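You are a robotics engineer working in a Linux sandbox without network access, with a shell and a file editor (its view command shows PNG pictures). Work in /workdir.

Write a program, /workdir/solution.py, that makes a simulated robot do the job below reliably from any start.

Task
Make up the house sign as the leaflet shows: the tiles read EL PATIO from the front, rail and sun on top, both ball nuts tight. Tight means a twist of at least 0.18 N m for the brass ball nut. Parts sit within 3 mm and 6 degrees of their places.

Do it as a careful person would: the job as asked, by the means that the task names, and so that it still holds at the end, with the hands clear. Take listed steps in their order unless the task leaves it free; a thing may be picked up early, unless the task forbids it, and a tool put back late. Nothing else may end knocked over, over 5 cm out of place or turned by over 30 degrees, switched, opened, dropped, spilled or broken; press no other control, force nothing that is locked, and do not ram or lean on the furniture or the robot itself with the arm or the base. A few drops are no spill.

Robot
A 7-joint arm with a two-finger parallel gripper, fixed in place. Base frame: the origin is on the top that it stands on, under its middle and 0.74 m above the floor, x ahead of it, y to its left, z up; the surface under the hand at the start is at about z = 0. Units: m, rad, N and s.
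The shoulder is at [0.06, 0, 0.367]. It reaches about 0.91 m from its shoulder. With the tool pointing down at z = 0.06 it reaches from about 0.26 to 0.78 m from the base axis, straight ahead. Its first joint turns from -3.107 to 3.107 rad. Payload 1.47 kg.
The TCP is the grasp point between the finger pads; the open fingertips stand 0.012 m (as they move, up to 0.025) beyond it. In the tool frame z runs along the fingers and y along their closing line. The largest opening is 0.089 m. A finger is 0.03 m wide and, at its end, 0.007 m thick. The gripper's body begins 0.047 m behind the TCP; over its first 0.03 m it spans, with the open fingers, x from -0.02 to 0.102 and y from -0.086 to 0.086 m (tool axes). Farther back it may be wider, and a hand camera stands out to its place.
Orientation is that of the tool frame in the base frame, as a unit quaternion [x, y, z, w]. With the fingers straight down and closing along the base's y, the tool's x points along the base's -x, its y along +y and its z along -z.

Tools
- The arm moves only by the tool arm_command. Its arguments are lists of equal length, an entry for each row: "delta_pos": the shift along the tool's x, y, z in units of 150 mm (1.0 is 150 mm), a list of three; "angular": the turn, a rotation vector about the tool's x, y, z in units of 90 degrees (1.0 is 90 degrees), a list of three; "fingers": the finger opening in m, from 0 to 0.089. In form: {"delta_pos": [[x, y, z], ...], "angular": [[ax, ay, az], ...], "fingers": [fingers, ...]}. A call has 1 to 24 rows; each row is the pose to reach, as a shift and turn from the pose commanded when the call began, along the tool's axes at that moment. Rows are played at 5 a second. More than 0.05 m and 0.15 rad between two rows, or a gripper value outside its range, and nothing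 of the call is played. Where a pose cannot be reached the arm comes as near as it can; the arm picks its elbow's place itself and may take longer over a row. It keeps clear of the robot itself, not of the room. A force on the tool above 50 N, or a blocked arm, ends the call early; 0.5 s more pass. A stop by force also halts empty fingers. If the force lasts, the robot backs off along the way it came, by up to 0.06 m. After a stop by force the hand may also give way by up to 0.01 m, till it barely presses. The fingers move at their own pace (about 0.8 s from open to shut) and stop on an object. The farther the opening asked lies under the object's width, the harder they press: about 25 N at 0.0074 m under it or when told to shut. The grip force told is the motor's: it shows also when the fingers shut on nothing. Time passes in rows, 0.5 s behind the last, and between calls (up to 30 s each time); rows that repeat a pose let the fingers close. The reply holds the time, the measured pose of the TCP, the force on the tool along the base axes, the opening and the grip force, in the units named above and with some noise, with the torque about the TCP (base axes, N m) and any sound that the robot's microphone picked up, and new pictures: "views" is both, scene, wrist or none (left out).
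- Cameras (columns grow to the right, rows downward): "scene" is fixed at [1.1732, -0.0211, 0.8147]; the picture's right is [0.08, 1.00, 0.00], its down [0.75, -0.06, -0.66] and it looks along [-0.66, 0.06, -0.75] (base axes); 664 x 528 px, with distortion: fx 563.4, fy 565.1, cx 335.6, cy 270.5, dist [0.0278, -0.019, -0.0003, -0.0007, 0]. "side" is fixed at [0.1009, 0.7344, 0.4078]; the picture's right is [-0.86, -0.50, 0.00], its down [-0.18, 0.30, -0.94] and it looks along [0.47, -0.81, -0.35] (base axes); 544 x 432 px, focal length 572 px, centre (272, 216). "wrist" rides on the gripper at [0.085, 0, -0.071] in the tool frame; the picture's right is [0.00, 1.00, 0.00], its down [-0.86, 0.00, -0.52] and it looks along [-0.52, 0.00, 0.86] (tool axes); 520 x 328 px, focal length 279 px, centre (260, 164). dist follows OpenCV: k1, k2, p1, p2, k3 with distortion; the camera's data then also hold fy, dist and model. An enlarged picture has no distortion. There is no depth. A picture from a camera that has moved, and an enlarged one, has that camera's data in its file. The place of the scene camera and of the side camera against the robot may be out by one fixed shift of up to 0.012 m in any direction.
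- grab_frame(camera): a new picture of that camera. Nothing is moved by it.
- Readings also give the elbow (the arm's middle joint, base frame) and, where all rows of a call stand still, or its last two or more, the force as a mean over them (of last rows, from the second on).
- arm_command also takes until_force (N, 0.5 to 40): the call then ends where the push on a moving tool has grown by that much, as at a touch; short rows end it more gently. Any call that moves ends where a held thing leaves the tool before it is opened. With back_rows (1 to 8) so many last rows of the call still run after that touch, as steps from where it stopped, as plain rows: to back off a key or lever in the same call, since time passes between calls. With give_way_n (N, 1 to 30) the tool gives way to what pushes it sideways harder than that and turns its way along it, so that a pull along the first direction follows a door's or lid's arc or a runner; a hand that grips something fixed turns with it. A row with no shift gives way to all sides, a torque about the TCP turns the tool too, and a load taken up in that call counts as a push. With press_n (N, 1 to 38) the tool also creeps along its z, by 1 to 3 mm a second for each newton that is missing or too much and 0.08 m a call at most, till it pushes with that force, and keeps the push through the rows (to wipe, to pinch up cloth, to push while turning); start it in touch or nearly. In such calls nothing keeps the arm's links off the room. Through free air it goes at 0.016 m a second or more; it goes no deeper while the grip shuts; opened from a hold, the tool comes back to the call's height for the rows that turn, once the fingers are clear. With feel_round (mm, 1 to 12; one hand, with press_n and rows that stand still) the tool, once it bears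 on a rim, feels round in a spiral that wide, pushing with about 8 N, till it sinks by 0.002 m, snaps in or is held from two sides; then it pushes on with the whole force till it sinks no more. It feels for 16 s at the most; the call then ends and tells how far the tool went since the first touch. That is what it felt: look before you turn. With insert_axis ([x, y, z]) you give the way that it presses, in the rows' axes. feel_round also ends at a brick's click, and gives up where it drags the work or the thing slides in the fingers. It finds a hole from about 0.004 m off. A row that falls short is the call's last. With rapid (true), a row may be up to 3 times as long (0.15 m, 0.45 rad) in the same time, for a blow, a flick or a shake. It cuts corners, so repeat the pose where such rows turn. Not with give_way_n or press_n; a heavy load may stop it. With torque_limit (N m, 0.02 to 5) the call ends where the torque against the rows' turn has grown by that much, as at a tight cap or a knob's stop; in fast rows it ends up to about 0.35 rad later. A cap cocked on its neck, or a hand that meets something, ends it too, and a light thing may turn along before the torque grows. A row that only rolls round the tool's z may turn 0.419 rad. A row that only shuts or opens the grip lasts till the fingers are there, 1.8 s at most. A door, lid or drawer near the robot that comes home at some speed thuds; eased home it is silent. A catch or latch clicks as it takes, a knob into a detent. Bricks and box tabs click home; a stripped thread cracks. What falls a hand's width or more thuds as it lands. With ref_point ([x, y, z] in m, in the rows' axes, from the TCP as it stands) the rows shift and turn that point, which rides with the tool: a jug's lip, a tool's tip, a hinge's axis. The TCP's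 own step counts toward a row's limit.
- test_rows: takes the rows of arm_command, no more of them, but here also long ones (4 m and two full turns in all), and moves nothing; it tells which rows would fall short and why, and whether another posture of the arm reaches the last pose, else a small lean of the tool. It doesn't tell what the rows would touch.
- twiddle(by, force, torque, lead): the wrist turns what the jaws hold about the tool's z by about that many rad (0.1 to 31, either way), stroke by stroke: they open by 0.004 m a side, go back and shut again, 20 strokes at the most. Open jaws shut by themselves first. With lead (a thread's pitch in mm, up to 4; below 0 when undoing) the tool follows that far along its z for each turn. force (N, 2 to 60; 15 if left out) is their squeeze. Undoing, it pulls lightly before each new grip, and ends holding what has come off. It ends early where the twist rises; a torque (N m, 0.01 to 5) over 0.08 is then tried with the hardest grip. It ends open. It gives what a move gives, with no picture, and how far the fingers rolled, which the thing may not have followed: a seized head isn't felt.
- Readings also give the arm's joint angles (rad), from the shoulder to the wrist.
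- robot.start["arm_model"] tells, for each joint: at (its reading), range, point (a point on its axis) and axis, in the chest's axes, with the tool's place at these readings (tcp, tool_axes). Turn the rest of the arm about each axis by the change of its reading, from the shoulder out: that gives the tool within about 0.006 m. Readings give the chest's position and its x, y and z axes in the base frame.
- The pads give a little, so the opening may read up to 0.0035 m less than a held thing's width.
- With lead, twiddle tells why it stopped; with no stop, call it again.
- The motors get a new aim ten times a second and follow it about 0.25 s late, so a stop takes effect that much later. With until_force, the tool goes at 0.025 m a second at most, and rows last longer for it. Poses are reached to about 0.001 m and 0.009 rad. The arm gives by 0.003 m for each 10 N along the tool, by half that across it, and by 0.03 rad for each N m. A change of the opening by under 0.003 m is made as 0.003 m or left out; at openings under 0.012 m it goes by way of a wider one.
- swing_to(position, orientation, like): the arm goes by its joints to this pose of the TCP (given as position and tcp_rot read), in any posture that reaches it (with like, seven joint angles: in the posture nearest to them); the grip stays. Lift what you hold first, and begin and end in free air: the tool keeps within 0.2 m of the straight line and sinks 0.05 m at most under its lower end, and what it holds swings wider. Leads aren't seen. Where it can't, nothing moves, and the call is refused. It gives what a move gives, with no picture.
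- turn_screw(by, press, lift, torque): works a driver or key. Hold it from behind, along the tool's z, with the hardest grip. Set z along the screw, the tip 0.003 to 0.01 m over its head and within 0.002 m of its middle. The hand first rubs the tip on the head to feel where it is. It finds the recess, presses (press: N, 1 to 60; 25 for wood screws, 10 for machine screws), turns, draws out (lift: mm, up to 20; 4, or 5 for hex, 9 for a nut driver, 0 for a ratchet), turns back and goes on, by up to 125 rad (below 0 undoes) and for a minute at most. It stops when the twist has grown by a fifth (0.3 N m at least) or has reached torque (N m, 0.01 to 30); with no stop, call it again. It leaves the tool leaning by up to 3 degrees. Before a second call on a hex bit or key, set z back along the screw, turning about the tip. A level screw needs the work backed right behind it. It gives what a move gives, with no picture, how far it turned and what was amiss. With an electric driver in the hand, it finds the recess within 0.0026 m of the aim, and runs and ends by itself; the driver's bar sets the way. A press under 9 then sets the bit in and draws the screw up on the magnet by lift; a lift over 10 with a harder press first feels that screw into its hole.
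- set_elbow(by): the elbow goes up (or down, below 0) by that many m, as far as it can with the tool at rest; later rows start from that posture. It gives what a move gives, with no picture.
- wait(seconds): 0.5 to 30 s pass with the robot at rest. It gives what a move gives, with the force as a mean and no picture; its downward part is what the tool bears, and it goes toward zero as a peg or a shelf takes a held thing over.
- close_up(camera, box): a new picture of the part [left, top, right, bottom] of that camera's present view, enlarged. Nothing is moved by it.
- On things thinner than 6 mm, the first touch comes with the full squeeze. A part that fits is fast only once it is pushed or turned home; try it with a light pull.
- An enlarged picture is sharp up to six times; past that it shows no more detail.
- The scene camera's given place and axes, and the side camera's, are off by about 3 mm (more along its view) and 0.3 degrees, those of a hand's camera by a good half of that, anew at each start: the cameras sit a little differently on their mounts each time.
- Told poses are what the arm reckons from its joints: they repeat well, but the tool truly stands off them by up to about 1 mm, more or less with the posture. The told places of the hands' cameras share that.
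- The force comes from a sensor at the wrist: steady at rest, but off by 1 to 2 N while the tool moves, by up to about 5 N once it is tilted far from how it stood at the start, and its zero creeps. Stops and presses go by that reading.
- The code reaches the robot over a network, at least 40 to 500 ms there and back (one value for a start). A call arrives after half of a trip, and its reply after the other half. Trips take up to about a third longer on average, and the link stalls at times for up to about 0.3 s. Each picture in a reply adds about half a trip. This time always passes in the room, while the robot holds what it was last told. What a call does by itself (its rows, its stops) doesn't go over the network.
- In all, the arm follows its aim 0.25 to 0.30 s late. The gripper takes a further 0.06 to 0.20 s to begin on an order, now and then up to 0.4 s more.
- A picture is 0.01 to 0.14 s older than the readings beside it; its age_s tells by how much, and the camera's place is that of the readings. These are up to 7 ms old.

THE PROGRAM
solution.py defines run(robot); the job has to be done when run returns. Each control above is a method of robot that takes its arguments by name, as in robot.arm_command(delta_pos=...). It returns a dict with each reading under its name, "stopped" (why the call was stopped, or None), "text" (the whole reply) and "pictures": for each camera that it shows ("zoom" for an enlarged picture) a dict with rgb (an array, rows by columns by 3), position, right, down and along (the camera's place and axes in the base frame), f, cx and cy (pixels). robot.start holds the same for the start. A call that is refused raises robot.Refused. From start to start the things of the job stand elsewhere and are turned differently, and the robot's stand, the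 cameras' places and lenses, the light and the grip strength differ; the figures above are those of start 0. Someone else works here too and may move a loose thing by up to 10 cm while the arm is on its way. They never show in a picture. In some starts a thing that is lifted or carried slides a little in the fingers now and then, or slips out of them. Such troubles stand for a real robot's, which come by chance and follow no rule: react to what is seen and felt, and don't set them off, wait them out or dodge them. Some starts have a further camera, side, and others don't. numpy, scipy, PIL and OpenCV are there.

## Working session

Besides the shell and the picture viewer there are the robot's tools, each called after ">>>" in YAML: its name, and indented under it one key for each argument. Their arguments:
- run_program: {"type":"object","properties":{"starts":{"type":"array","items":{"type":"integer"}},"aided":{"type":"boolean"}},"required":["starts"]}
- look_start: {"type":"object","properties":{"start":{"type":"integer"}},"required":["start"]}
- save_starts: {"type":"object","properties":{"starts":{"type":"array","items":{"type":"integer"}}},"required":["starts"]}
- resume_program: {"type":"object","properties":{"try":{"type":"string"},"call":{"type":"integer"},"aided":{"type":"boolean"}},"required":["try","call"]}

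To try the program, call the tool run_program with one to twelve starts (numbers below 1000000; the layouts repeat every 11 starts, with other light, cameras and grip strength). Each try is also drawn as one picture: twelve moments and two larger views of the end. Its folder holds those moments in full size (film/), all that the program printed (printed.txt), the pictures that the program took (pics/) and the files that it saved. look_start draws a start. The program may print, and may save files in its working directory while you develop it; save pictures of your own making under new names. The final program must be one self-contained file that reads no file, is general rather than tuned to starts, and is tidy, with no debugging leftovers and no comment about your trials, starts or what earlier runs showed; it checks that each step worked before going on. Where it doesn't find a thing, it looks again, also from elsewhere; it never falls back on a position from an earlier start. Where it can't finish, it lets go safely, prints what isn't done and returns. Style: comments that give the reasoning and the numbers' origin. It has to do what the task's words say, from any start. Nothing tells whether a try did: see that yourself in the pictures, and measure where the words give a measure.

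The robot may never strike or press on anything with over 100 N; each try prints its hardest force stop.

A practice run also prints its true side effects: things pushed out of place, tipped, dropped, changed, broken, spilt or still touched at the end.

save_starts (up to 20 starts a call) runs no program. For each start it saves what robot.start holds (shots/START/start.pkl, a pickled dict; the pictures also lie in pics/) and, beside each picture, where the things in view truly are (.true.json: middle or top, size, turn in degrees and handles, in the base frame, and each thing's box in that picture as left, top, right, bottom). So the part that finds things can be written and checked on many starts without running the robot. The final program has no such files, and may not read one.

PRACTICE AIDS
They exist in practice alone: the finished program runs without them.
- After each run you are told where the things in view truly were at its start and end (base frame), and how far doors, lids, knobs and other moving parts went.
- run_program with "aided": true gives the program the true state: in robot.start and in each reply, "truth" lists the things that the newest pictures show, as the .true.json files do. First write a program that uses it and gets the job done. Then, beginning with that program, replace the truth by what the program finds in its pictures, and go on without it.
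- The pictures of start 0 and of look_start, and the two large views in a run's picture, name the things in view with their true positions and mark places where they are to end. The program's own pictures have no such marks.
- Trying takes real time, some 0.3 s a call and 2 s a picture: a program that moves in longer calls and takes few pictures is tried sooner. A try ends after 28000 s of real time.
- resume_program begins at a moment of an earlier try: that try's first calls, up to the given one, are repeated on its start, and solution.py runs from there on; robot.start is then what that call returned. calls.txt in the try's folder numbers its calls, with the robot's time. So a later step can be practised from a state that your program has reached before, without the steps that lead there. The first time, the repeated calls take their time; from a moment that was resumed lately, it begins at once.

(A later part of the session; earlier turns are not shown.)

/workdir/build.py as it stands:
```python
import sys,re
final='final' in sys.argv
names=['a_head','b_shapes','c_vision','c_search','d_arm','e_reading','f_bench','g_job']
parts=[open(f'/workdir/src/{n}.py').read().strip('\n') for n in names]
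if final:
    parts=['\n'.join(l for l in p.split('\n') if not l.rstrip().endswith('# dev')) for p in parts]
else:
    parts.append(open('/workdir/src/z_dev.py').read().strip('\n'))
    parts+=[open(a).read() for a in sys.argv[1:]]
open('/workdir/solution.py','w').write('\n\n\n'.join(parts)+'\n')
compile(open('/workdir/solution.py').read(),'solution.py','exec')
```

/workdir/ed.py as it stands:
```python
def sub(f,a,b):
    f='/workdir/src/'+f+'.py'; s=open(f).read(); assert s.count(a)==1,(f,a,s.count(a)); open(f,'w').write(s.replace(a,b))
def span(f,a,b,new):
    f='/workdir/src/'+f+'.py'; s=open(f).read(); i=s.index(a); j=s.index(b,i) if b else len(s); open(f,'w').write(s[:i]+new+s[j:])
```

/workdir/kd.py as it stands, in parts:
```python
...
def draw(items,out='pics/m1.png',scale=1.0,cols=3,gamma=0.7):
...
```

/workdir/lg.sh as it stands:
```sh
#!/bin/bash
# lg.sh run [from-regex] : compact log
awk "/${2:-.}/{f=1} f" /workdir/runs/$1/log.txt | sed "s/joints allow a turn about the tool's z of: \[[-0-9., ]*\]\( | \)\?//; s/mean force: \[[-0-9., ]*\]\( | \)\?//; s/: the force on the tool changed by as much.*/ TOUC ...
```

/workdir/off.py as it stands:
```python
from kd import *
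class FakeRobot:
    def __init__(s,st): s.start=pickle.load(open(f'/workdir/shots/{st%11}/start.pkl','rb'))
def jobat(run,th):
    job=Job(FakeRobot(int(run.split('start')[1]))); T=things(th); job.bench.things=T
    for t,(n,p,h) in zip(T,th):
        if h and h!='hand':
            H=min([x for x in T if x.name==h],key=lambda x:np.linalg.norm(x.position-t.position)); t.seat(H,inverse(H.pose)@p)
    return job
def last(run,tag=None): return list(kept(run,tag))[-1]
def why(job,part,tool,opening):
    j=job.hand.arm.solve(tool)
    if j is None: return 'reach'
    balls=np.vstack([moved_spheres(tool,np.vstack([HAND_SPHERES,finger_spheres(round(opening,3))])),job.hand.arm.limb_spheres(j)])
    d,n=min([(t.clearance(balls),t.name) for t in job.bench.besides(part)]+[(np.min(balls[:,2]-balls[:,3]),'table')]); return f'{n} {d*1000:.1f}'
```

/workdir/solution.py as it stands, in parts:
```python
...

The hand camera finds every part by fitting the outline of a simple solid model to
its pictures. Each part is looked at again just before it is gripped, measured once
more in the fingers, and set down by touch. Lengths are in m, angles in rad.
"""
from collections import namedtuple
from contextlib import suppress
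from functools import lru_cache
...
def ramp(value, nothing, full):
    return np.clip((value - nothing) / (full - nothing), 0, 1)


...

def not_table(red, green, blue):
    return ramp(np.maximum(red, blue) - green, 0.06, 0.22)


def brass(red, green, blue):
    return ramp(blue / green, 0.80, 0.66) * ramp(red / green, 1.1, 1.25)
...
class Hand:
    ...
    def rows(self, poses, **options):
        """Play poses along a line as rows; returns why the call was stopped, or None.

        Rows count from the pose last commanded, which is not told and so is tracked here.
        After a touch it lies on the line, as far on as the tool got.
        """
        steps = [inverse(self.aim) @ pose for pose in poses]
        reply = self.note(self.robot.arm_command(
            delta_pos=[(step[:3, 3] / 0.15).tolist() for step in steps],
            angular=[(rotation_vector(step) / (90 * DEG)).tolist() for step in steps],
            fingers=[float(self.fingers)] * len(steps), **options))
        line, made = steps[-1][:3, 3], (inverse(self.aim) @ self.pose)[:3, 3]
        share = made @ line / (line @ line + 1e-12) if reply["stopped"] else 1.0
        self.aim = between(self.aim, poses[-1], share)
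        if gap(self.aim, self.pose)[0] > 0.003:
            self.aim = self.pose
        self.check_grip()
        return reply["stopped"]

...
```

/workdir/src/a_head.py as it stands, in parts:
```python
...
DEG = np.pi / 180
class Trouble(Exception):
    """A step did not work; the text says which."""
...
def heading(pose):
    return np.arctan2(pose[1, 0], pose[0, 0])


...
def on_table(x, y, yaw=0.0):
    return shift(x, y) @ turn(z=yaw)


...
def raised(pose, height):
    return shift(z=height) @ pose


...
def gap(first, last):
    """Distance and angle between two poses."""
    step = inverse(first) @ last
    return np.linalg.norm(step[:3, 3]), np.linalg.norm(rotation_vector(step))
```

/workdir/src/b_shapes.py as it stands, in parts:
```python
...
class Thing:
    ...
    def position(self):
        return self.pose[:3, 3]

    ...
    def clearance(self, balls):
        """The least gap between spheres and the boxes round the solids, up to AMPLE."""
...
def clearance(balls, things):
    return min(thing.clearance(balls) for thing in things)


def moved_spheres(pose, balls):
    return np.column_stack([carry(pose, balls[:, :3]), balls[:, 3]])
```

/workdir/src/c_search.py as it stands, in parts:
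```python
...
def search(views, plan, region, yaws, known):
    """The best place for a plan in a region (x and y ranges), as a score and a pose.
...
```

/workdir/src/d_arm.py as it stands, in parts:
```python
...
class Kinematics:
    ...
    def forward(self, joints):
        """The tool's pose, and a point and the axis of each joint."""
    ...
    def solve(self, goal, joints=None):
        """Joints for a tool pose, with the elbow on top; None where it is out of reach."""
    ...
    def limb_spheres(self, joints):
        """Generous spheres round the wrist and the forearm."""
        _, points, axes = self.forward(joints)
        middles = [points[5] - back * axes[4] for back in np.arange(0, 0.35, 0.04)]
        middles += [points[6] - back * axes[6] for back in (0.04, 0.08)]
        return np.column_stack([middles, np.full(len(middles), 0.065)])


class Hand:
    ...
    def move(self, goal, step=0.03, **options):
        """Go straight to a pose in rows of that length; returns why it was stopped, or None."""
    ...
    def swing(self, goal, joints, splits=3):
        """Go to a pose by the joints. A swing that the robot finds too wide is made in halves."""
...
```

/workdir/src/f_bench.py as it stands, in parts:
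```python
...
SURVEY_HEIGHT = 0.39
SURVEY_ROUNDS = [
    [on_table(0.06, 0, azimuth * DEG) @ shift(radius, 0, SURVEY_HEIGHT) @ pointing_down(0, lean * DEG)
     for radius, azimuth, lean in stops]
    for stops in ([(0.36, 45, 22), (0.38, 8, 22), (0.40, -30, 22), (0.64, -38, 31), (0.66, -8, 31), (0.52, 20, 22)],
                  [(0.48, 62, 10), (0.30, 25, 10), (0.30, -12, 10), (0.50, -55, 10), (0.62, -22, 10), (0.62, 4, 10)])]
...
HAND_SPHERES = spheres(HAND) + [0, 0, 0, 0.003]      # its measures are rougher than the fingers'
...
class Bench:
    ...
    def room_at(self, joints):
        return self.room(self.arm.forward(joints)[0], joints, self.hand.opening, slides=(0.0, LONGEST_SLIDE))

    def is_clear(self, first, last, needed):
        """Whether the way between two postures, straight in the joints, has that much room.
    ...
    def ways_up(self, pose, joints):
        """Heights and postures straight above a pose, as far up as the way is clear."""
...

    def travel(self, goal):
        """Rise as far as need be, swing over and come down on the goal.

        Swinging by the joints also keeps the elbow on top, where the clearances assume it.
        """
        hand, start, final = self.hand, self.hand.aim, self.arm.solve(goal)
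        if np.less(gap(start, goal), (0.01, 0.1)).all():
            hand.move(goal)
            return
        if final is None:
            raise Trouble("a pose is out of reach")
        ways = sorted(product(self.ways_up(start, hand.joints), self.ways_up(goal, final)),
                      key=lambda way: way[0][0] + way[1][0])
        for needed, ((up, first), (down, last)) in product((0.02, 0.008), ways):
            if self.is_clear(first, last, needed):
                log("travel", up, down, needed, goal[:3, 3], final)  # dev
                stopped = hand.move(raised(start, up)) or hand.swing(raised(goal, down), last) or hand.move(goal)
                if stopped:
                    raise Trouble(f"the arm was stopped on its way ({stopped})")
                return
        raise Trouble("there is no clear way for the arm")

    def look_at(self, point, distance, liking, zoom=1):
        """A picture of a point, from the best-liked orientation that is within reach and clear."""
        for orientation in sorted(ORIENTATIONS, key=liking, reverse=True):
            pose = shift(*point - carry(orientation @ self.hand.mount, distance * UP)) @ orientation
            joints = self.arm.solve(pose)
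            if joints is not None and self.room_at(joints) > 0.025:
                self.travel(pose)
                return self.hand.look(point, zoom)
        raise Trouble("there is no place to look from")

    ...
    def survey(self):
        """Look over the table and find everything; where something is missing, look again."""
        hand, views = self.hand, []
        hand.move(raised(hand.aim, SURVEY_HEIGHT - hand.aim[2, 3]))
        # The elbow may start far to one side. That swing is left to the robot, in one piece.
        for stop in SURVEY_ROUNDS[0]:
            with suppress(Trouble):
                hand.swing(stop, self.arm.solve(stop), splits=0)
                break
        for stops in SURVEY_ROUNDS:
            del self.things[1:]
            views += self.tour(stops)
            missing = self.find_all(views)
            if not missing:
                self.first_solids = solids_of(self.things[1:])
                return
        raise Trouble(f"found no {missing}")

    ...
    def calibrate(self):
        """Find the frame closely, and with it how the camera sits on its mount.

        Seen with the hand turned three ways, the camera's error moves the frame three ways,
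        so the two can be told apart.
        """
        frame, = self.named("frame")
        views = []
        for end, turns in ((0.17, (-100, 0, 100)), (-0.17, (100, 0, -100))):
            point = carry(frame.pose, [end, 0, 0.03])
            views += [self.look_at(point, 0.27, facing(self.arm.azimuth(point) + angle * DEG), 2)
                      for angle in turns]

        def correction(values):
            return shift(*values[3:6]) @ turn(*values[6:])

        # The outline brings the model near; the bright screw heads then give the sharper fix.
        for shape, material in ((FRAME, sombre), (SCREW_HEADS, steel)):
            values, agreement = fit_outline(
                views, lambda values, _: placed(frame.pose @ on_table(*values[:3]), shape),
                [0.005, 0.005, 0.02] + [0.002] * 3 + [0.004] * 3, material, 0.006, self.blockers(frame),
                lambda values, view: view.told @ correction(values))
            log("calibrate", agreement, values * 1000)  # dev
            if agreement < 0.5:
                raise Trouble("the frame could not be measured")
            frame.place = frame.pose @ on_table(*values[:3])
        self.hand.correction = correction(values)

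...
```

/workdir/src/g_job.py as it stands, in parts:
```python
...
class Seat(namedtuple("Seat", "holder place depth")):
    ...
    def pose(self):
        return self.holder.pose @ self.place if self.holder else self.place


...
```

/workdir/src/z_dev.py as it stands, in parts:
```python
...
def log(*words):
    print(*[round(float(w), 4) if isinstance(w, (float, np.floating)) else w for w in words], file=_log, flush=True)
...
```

```bash
cd /workdir && for s in 6 8 9 10; do echo "=== $s"; tail -22 runs/017_start$s/log.txt | grep -v '^keep' | grep -E 'File|Trouble|travel|again|settle|\[[0-9]+\]' | cut -c1-220; done; echo; ./lg.sh 017_start10 'DROP nut' 200 | grep -E 'DROP|again|settle|travel|grip ' | tail -20
```

```text
=== 6
  File "solution.py", line 1525, in make_sign
  File "solution.py", line 1500, in set_nuts
  File "solution.py", line 1302, in bring
    bench.find_again(part)
  File "solution.py", line 1017, in find_again
  File "solution.py", line 1016, in <genexpr>
  File "solution.py", line 936, in look_at
    self.travel(pose)
  File "solution.py", line 928, in travel
    raise Trouble("there is no clear way for the arm")
<run_path>.Trouble: there is no clear way for the arm
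=== 8
  File "solution.py", line 1525, in make_sign
  File "solution.py", line 1500, in set_nuts
  File "solution.py", line 1302, in bring
    bench.find_again(part)
  File "solution.py", line 1017, in find_again
  File "solution.py", line 1016, in <genexpr>
  File "solution.py", line 936, in look_at
    self.travel(pose)
  File "solution.py", line 928, in travel
    raise Trouble("there is no clear way for the arm")
<run_path>.Trouble: there is no clear way for the arm
=== 9
  File "solution.py", line 1525, in make_sign
  File "solution.py", line 1500, in set_nuts
  File "solution.py", line 1302, in bring
    bench.find_again(part)
  File "solution.py", line 1017, in find_again
  File "solution.py", line 1016, in <genexpr>
  File "solution.py", line 936, in look_at
    self.travel(pose)
  File "solution.py", line 928, in travel
    raise Trouble("there is no clear way for the arm")
<run_path>.Trouble: there is no clear way for the arm
=== 10
  File "solution.py", line 1525, in make_sign
  File "solution.py", line 1500, in set_nuts
  File "solution.py", line 1302, in bring
    bench.find_again(part)
  File "solution.py", line 1017, in find_again
  File "solution.py", line 1016, in <genexpr>
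  File "solution.py", line 936, in look_at
    self.travel(pose)
  File "solution.py", line 928, in travel
    raise Trouble("there is no clear way for the arm")
<run_path>.Trouble: there is no clear way for the arm

settle nut [0.19 0.89 0.88 0.41 0.39 0.34 0.35 0.38 0.42 0.14 0.2  0.21 0.14 0.09 0.14 0.18 0.13 0.13] [ 0.5618 -0.3205  0.0131] [0.9216 0.3684 0.1219]
grip nut [2.7207 0.     1.5708] [-0.0177  0.      0.03  ] 0.028 [ 0.5618 -0.3205  0.    ]
travel 0.0 0.0 0.02 [ 0.6075 -0.3022  0.1329] [-0.4009  1.0335 -0.0016  1.0157 -0.2822  1.3919 -0.6895]
travel 0.08 0.08 0.02 [ 0.5483 -0.3099  0.1402] [-0.4853  0.7781 -0.002   2.338   0.1822 -1.0192 -0.0038]
travel 0.16 0.0 0.02 [ 0.6834 -0.3202  0.272 ] [-0.4747  1.0113 -0.      0.6656  0.0001  1.4646 -0.4747]
again nut 0.9527 [ 0.563 -0.322] 0.0
travel 0.0 0.0 0.02 [ 0.6009 -0.2996  0.1651] [-0.5059  0.68   -0.      1.5545  0.      0.907  -1.0295]
travel 0.0 0.0 0.02 [ 0.552  -0.3646  0.1651] [-0.638   0.6602 -0.      1.5883  0.      0.8931  1.1946]
settle nut [0.94 0.18 0.19 0.09 0.11 0.18 0.26 0.11 0.11 0.24 0.35 0.34 0.36 0.38 0.4  0.38 0.38 0.34] [ 0.5623 -0.3208  0.0215] [0. 0. 1.]
grip nut [3.1416 0.     0.    ] [0.     0.     0.0318] 0.028 [ 0.66   -0.2362  0.114 ]
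travel 0.0 0.0 0.02 [ 0.5623 -0.3209  0.1418] [-0.5686  0.6487 -0.      1.6835  0.      0.8093 -0.5638]
travel 0.0 0.0 0.02 [ 0.6601 -0.2362  0.2556] [-0.3747  0.6693 -0.0002  1.3014 -0.0007  1.169  -2.73  ]
travel 0.0 0.0 0.02 [ 0.66   -0.2362  0.2018] [-0.375   0.7236 -0.      1.3681  0.      1.0498 -2.7305]
grip nut [ 0.4101 -3.1147 -0.    ] [ 0.     -0.      0.0318] 0.028 [0.3717 0.0526 0.114 ]
travel 0.0 0.0 0.02 [ 0.3332 -0.0255  0.1418] [-0.0932 -0.2422 -0.      2.9369 -0.0001  0.4467  2.7856]
DROP nut
    bench.find_again(part)
  File "solution.py", line 1017, in find_again
    self.travel(pose)
  File "solution.py", line 928, in travel
```

```bash
cd /workdir && ./lg.sh 017_start10 'DROP nut' 250 | tail -42 | head -22; ./lg.sh 017_start9 'DROP nut' 250 | tail -30 | head -10
```

```text
  [474] arm_c t1001.2 n2  [0.3334, -0.0252, 0.1421] F [0.3, 0.3, 0.0] M [-0.03, 0.04, 0.03] o 0.042 q [-0.115, -0.243, 0.026, 2.936, 0.016, 0.449, 2.777] 
  [475] arm_c t1002.0 n1  [0.3324, -0.0245, 0.1418] F [0.1, 1.1, -0.3] M [-0.13, 0.01, 0.03] o 0.042 q [-0.115, -0.246, 0.03, 2.941, 0.017, 0.449, 2.786] 
  [476] arm_c t1007.0 n11 {'until_force': 6} [0.3319, -0.0243, 0.0316] F [0.2, 0.4, 0.1] M [-0.05, 0.04, 0.03] o 0.042 q [-0.089, 0.339, -0.005, 2.882, -0.024, -0.079, 2.817] 
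  [477] arm_c t1008.4 n2  [0.3319, -0.0243, 0.0318] F [0.1, 0.0, 0.4] M [-0.02, 0.01, 0.03] o 0.0272 q [-0.091, 0.337, -0.005, 2.883, -0.024, -0.079, 2.817] 
   TRUE HELD brass ball nut [0.333, -0.024, 0.022] err [-0.8 -0.  -0.3] yaw 153.0 0 tilt 0
  [480] arm_c t1011.1 n5  [0.3318, -0.0242, 0.0516] F [0.1, 0.4, -0.8] M [-0.06, 0.01, 0.03] o 0.0272 q [-0.049, 0.229, -0.005, 2.906, 0.127, 0.009, 2.707] 
  [481] arm_c t1012.7 n5  [0.3315, -0.0245, 0.1423] F [0.1, 0.5, -1.1] M [-0.07, 0.01, 0.02] o 0.0272 q [0.024, -0.251, -0.136, 2.943, -0.079, 0.452, 2.85] 
DROP nut
  [482] arm_c t1014.1 n4  [0.3285, -0.017, 0.1405] F [0.3, 0.7, -1.2] M [-0.12, 0.04, 0.02] o 0.0272 q [-0.567, -0.37, 0.759, 3.035, -0.005, 0.318, 3.061] 
     TEXT out of reach, approached as far as the arm can: row 4 (row 4: the arm would meet the robot's body; short by 0.004 m and 0.14 rad) | 
  [483] arm_c t1015.5 n2  [0.3286, -0.0169, 0.1405] F [0.2, 0.5, -0.2] M [-0.07, 0.02, 0.02] o 0.0501 q [-0.567, -0.37, 0.757, 3.033, -0.007, 0.318, 3.061] 
     TEXT heard: thud
  [484] arm_c t1016.5 n2  [0.3286, -0.0172, 0.1803] F [-0.1, 0.5, -0.6] M [-0.09, 0.0, 0.02] o 0.0501 q [-0.464, -0.588, 0.702, 3.011, 0.222, 0.545, 2.868] 
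  [485] arm_c t1018.1 n2  [0.3286, -0.017, 0.1804] F [0.1, 0.8, -0.6] M [-0.13, 0.0, 0.01] o 0.0 q [-0.463, -0.588, 0.702, 3.011, 0.222, 0.546, 2.868] 
  [486] arm_c t1019.7 n2  [0.3286, -0.017, 0.1804] F [0.1, 0.4, -0.5] M [-0.07, 0.01, 0.02] o 0.042 q [-0.463, -0.588, 0.702, 3.011, 0.222, 0.546, 2.869] 
  [487] arm_c t1021.3 n2  [0.3285, -0.017, 0.1803] F [0.2, 0.6, -0.4] M [-0.09, 0.02, 0.01] o 0.0888 q [-0.463, -0.588, 0.702, 3.011, 0.222, 0.546, 2.869] 
Traceback (most recent call last):
  File "solution.py", line 1534, in run
    job.make_sign()
    ~~~~~~~~~~~~~^^
  File "solution.py", line 1525, in make_sign
    self.set_nuts(frame)
Traceback (most recent call last):
  File "solution.py", line 1534, in run
    job.make_sign()
    ~~~~~~~~~~~~~^^
  File "solution.py", line 1525, in make_sign
    self.set_nuts(frame)
```

```bash
cd /workdir && cat > t_way.py <<'E'
from off import *
import re,sys
for st in (6,8,9,10):
    run=f'017_start{st}'
    n,t,w,th=last(run); job=jobat(run,th); b=job.bench; h=job.hand
    L=[l for l in open(f'runs/{run}/log.txt') if re.match(r'  \[\d+\] ',l)][-1]
    q=np.array(eval(re.search(r' q (\[.*?\])',L).group(1))); h.joints=q; h.pose=h.aim=h.arm.forward(q)[0]; h.opening=0.0888
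    nut=[x for x,(nn,p,hh) in zip(b.things,th) if hh=='hand']
    for x in nut: x.place=on_table(*h.pose[:2,3])
    print(st,q,h.pose[:3,3].round(3),'room',b.room_at(q), 'hi',h.arm.highest.round(2))
    for nm,balls in (('hand',moved_spheres(h.pose,HAND_SPHERES)),('limb',h.arm.limb_spheres(q))):
        print('  ',nm,sorted([(round(t.clearance(balls),4),t.name) for t in b.things])[:2])
    print('  ',[(r,j.round(2),round(b.room_at(j),3)) for r,j in b.ways_up(h.aim,q)])
    j=q
    for rise in np.arange(0.04,0.3,0.04):
        j=h.arm.solve(raised(h.aim,rise),j if j is not None else None); print('    ',round(rise,2),None if j is None else (j.round(2),round(b.room_at(j),3)))
E
python3 t_way.py
```

```text
6 [ 0.229 -0.733 -0.209  3.133  0.234  0.853 -0.171] [0.235 0.072 0.173] room -0.013405096548590706 hi [2.93 1.94 2.93 3.04 2.93 2.99 2.93]
   hand [(np.float64(0.03), 'A tile'), (np.float64(0.03), 'E tile')]
   limb [(np.float64(-0.0134), 'plinth'), (np.float64(0.03), 'A tile')]
   [(0.0, array([ 0.23, -0.73, -0.21,  3.13,  0.23,  0.85, -0.17]), np.float64(-0.013))]
     0.04 None
     0.08 (array([ 0.02, -0.96,  0.  ,  2.98,  0.33,  1.26, -0.18]), np.float64(0.03))
     0.12 (array([ 0.01, -1.  , -0.  ,  2.88,  0.31,  1.4 , -0.15]), np.float64(0.03))
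     0.16 (array([-0.  , -1.  , -0.  ,  2.77,  0.3 ,  1.51, -0.13]), np.float64(0.03))
     0.2 (array([-0.01, -0.99, -0.  ,  2.66,  0.3 ,  1.61, -0.11]), np.float64(0.03))
     0.24 (array([-0.02, -0.96, -0.  ,  2.53,  0.3 ,  1.71, -0.09]), np.float64(0.03))
     0.28 (array([-0.03, -0.92, -0.  ,  2.4 ,  0.31,  1.8 , -0.07]), np.float64(0.03))
8 [ 0.452 -1.042 -0.972  3.135 -0.543  1.052  0.251] [0.222 0.038 0.173] room -0.03319085115022477 hi [2.93 1.94 2.93 3.04 2.93 2.99 2.93]
   hand [(np.float64(0.03), 'A tile'), (np.float64(0.03), 'E tile')]
   limb [(np.float64(-0.0332), 'plinth'), (np.float64(0.03), 'A tile')]
   [(0.0, array([ 0.45, -1.04, -0.97,  3.14, -0.54,  1.05,  0.25]), np.float64(-0.033))]
     0.04 None
     0.08 (array([-0.21, -1.01,  0.  ,  3.  ,  0.32,  1.37, -0.29]), np.float64(0.0))
     0.12 (array([-0.22, -1.04, -0.  ,  2.89,  0.31,  1.5 , -0.26]), np.float64(-0.002))
     0.16 (array([-0.23, -1.04, -0.  ,  2.78,  0.3 ,  1.61, -0.23]), np.float64(-0.003))
     0.2 (array([-0.24, -1.02, -0.  ,  2.66,  0.3 ,  1.71, -0.21]), np.float64(-0.004))
     0.24 (array([-0.25, -0.99, -0.  ,  2.53,  0.31,  1.8 , -0.19]), np.float64(-0.005))
     0.28 (array([-0.26, -0.95, -0.  ,  2.4 ,  0.31,  1.89, -0.17]), np.float64(-0.008))
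9 [ 0.757 -1.454 -1.285  3.143 -1.105  1.22   0.463] [0.254 0.064 0.178] room -0.026603810005938554 hi [2.93 1.94 2.93 3.04 2.93 2.99 2.93]
   hand [(np.float64(0.03), 'A tile'), (np.float64(0.03), 'E tile')]
   limb [(np.float64(-0.0266), 'plinth'), (np.float64(0.03), 'A tile')]
   [(0.0, array([ 0.76, -1.45, -1.28,  3.14, -1.1 ,  1.22,  0.46]), np.float64(-0.027))]
     0.04 None
     0.08 None
     0.12 (array([-0.  , -1.15,  0.  ,  2.95,  0.3 ,  1.3 , -0.33]), np.float64(0.03))
     0.16 (array([-0.01, -1.14, -0.  ,  2.83,  0.29,  1.4 , -0.31]), np.float64(0.03))
     0.2 (array([-0.02, -1.11, -0.  ,  2.71,  0.29,  1.49, -0.29]), np.float64(0.03))
     0.24 (array([-0.03, -1.07, -0.  ,  2.58,  0.28,  1.58, -0.27]), np.float64(0.03))
     0.28 (array([-0.04, -1.02, -0.  ,  2.45,  0.29,  1.67, -0.26]), np.float64(0.03))
10 [-0.463 -0.588  0.702  3.011  0.222  0.546  2.869] [ 0.328 -0.017  0.18 ] room -0.05119825542464127 hi [2.93 1.94 2.93 3.04 2.93 2.99 2.93]
   hand [(np.float64(0.03), 'A tile'), (np.float64(0.03), 'E tile')]
   limb [(np.float64(-0.0512), 'plinth'), (np.float64(0.03), 'A tile')]
   [(0.0, array([-0.46, -0.59,  0.7 ,  3.01,  0.22,  0.55,  2.87]), np.float64(-0.051))]
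     0.04 None
     0.08 None
     0.12 None
     0.16 None
     0.2 None
     0.24 None
     0.28 None
```

```bash
cd /workdir && ./lg.sh 017_start7 'DROP rail' 220 | grep -E 'DROP|again|settle|grip |TRUE OFF|heard' | tail -24; ls runs/017_start7 runs/017_start7/film; cat runs/017_start7/printed.txt
```

```text
   TRUE OFF house sign leaflet [0.254, -0.306, 0.133] err [ 4.2 -2.9  0.5] yaw 124.0 125 tilt 0
again nut 0.9736 [ 0.521 -0.457] 0.0
   TRUE OFF house sign leaflet [0.254, -0.306, 0.133] err [ 4.2 -2.9  0.5] yaw 124.0 125 tilt 0
   TRUE OFF house sign leaflet [0.254, -0.306, 0.133] err [ 4.2 -2.9  0.5] yaw 124.0 125 tilt 0
   TRUE OFF house sign leaflet [0.254, -0.306, 0.133] err [ 4.2 -2.9  0.5] yaw 124.0 125 tilt 0
settle nut [0.97 0.07 0.24 0.17 0.13 0.15 0.22 0.12 0.1  0.2  0.33 0.34 0.31 0.26 0.32 0.34 0.32 0.29] [ 0.52   -0.456   0.0215] [0. 0. 1.]
grip nut [3.1147 0.4101 0.    ] [-0.      0.      0.0318] 0.028 [ 0.6251 -0.1996  0.114 ]
   TRUE OFF house sign leaflet [0.254, -0.306, 0.133] err [ 4.2 -2.9  0.5] yaw 124.0 125 tilt 0
   TRUE OFF house sign leaflet [0.254, -0.306, 0.133] err [ 4.2 -2.9  0.5] yaw 124.0 125 tilt 0
   TRUE OFF house sign leaflet [0.254, -0.306, 0.133] err [ 4.2 -2.9  0.5] yaw 124.0 125 tilt 0
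   TRUE OFF house sign leaflet [0.254, -0.306, 0.133] err [ 4.2 -2.9  0.5] yaw 124.0 125 tilt 0
   TRUE OFF house sign leaflet [0.254, -0.306, 0.133] err [ 4.2 -2.9  0.5] yaw 124.0 125 tilt 0
grip nut [ 3.0939 -0.     -0.5455] [0.0009 0.     0.0316] 0.028 [0.3365 0.0888 0.114 ]
DROP nut
     TEXT heard: thud
   TRUE OFF brass ball nut [0.218, -0.062, 0.018] err [-53.5 -54.9  -3.5] yaw 141.0 -2 tilt 119
   TRUE OFF house sign leaflet [0.254, -0.307, 0.133] err [ 3.3 -2.4  0.5] yaw 125.0 125 tilt 0
again nut 0.9469 [ 0.227  -0.0605] 0.0
   TRUE OFF brass ball nut [0.218, -0.062, 0.018] err [-9.  -1.6 -3.5] yaw 141.0 0 tilt 119
   TRUE OFF house sign leaflet [0.254, -0.307, 0.133] err [ 3.3 -2.4  0.5] yaw 125.0 125 tilt 0
   TRUE OFF brass ball nut [0.218, -0.062, 0.018] err [-9.  -1.6 -3.5] yaw 141.0 0 tilt 119
   TRUE OFF brass ball nut [0.218, -0.062, 0.018] err [-9.  -1.6 -3.5] yaw 141.0 0 tilt 119
   TRUE OFF house sign leaflet [0.254, -0.307, 0.133] err [ 3.3 -2.4  0.5] yaw 125.0 125 tilt 0
settle nut [0.18 0.42 0.62 0.54 0.41 0.36 0.32 0.37 0.37 0.19 0.17 0.3  0.28 0.16 0.16 0.27 0.25 0.18] [ 0.2155 -0.0609  0.0131] [0.6741 0.7285 0.1219]
runs/017_start7:
calls.txt
film
film.png
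kept.pkl
log.txt
pics
printed.txt
solution.py

runs/017_start7/film:
00_0s.png
01_41s.png
02_95s.png
03_140s.png
04_200s.png
05_282s.png
06_438s.png
07_605s.png
08_749s.png
09_875s.png
10_1150s.png
11_1316s.png
The rail is tried again: TEST drop.
The rail is tried again: it slipped.
The nut is tried again: it slipped.
The nut is tried again: TEST drop.
The nut is tried again: TEST drop.
Stopped: there is no way to pick up the fallen nut. Not done: nut, sun.
real 1065 cpu 87 calls 603
```

```bash
cd /workdir && cat > t_x.py <<'E'
from off import *
run='017_start7'
n,t,(views,pose),th=last(run,'settle')
draw([(v,[],[]) for v in views])
job=jobat(run,th)
for x in job.bench.things: print(x.name,x.position.round(3),round(heading(x.pose)/DEG))
E
python3 t_x.py
```

```text
plinth [0. 0. 0.] 0
leaflet [ 0.255 -0.31   0.   ] 125
frame [ 0.481 -0.055  0.   ] 135
rail [ 0.481 -0.055  0.089] 135
tile stand [ 0.72 -0.29  0.  ] 142
L tile [ 0.548 -0.123  0.022] 135
A tile [ 0.467 -0.042  0.022] 135
O tile [0.386 0.039 0.022] 135
lemon tile [0.359 0.066 0.022] 135
I tile [0.413 0.012 0.022] 135
tile stand [0.265 0.235 0.   ] 113
P tile [ 0.494 -0.069  0.022] 135
lemon tile [ 0.602 -0.177  0.022] 135
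E tile [ 0.575 -0.15   0.022] 135
T tile [ 0.44  -0.015  0.022] 135
flower tile [ 0.521 -0.096  0.022] 135
sun stand [ 0.294 -0.086  0.   ] 115
sun [ 0.294 -0.086  0.012] 115
nut [ 0.227 -0.06   0.   ] 0
nut [ 0.625 -0.2    0.107] 135
```

View /workdir/pics/m1.png

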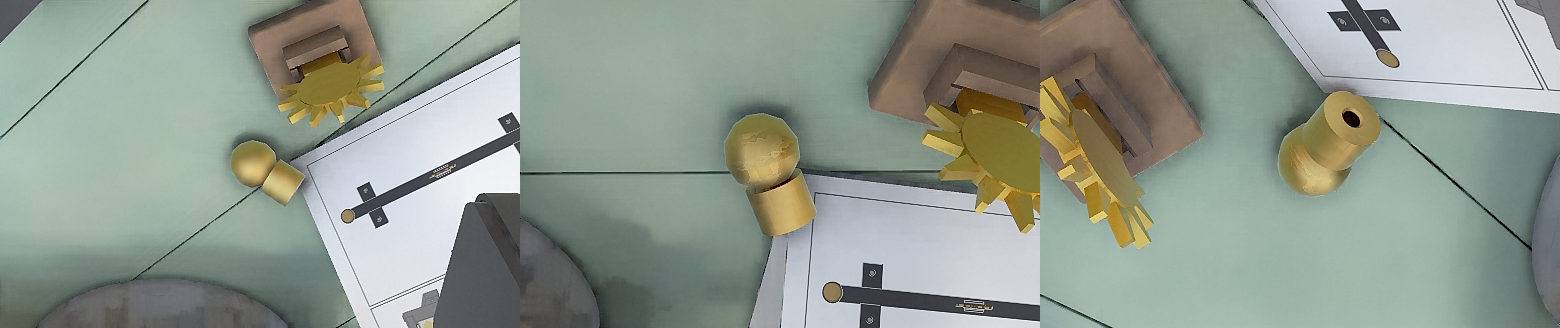

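```bash
cd /workdir && python3 - <<'E'
from ed import *
span('f_bench','    def travel(self, goal):','    def look_at(', '''    def unfold(self):
        """Go up to a survey stop, with the elbow on top.

        The elbow may be far to one side or folded against the plinth. The robot keeps clear of
        itself better than the spheres can tell, so this swing is left to it, in one piece.
        """
        hand = self.hand
        hand.move(raised(hand.aim, SURVEY_HEIGHT - hand.aim[2, 3]))
        for stop in SURVEY_ROUNDS[0]:
            with suppress(Trouble):
                hand.swing(stop, self.arm.solve(stop), splits=0)
                return

    def way_to(self, goal):
        """The lowest clear way, as the rise at its start, the drop at its end and the posture before that."""
        final = self.arm.solve(goal)
        if final is None:
            raise Trouble("a pose is out of reach")
        ways = sorted(product(self.ways_up(self.hand.aim, self.hand.joints), self.ways_up(goal, final)),
                      key=lambda way: way[0][0] + way[1][0])
        for needed, ((up, first), (down, last)) in product((0.02, 0.008), ways):
            if self.is_clear(first, last, needed):
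                log("travel", up, down, needed, goal[:3, 3], final)  # dev
                return up, down, last
        return None

    def travel(self, goal):
        """Rise as far as need be, swing over and come down on the goal.

        Swinging by the joints also keeps the elbow on top, where the clearances assume it.
        """
        hand = self.hand
        if np.less(gap(hand.aim, goal), (0.01, 0.1)).all():
            hand.move(goal)
            return
        way = self.way_to(goal)
        if way is None:
            log("unfold")  # dev
            self.unfold()
            way = self.way_to(goal)
        if way is None:
            raise Trouble("there is no clear way for the arm")
        up, down, posture = way
        stopped = hand.move(raised(hand.aim, up)) or hand.swing(raised(goal, down), posture) or hand.move(goal)
        if stopped:
            raise Trouble(f"the arm was stopped on its way ({stopped})")

''')
span('f_bench','        hand, views = self.hand, []\n','        for stops in SURVEY_ROUNDS:\n            del','''        views = []
        self.unfold()
''')
E
grep -n "unfold" -A3 src/f_bench.py | tail -12; grep -h '^again' runs/*/log.txt | awk '{print $2,$3}' | sed 's/ [0-9.-]*$//' | sort | uniq -c; grep -l '^again' runs/*/log.txt | tr '\n' ' '
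```

```text
112-        The elbow may be far to one side or folded against the plinth. The robot keeps clear of
--
146:            log("unfold")  # dev
147:            self.unfold()
148-            way = self.way_to(goal)
149-        if way is None:
150-            raise Trouble("there is no clear way for the arm")
--
195:        self.unfold()
196-        for stops in SURVEY_ROUNDS:
197-            del self.things[1:]
198-            views += self.tour(stops)
     27 nut
     38 rail
      5 tile stand
runs/013_start38/log.txt runs/014_start34/log.txt runs/015_start34/log.txt runs/015_start38/log.txt runs/016_start0/log.txt runs/016_start1/log.txt runs/016_start2/log.txt runs/016_start3/log.txt runs/016_start4/log.txt runs/016_start5/log.txt runs/017_start10/log.txt runs/017_start11/log.txt runs/017_start6/log.txt runs/017_start7/log.txt runs/017_start8/log.txt runs/017_start9/log.txt 
```

```bash
cd /workdir && python3 - <<'E'
from ed import *
sub('d_arm','''        if gap(self.aim, self.pose)[0] > 0.003:
            self.aim = self.pose
''','''        if np.greater(gap(self.aim, self.pose), (0.003, 0.04)).any():      # a row fell short
            self.aim = self.pose
''')
span('a_head','The hand camera finds every part','"""\nfrom collections','''The hand camera finds every part by fitting the outline of a simple solid model to
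its pictures. Each part is measured again just before it is gripped, set down by touch
and then looked at in its place. Lengths are in m, angles in rad.
''')
sub('c_vision','''def not_table(red, green, blue):
    return ramp(np.maximum(red, blue) - green, 0.06, 0.22)


''','')
E
grep -n not_table src/*; python3 build.py && python3 -m pyflakes solution.py 2>&1 | head
```

```text
python3.13: No module named pyflakes
```

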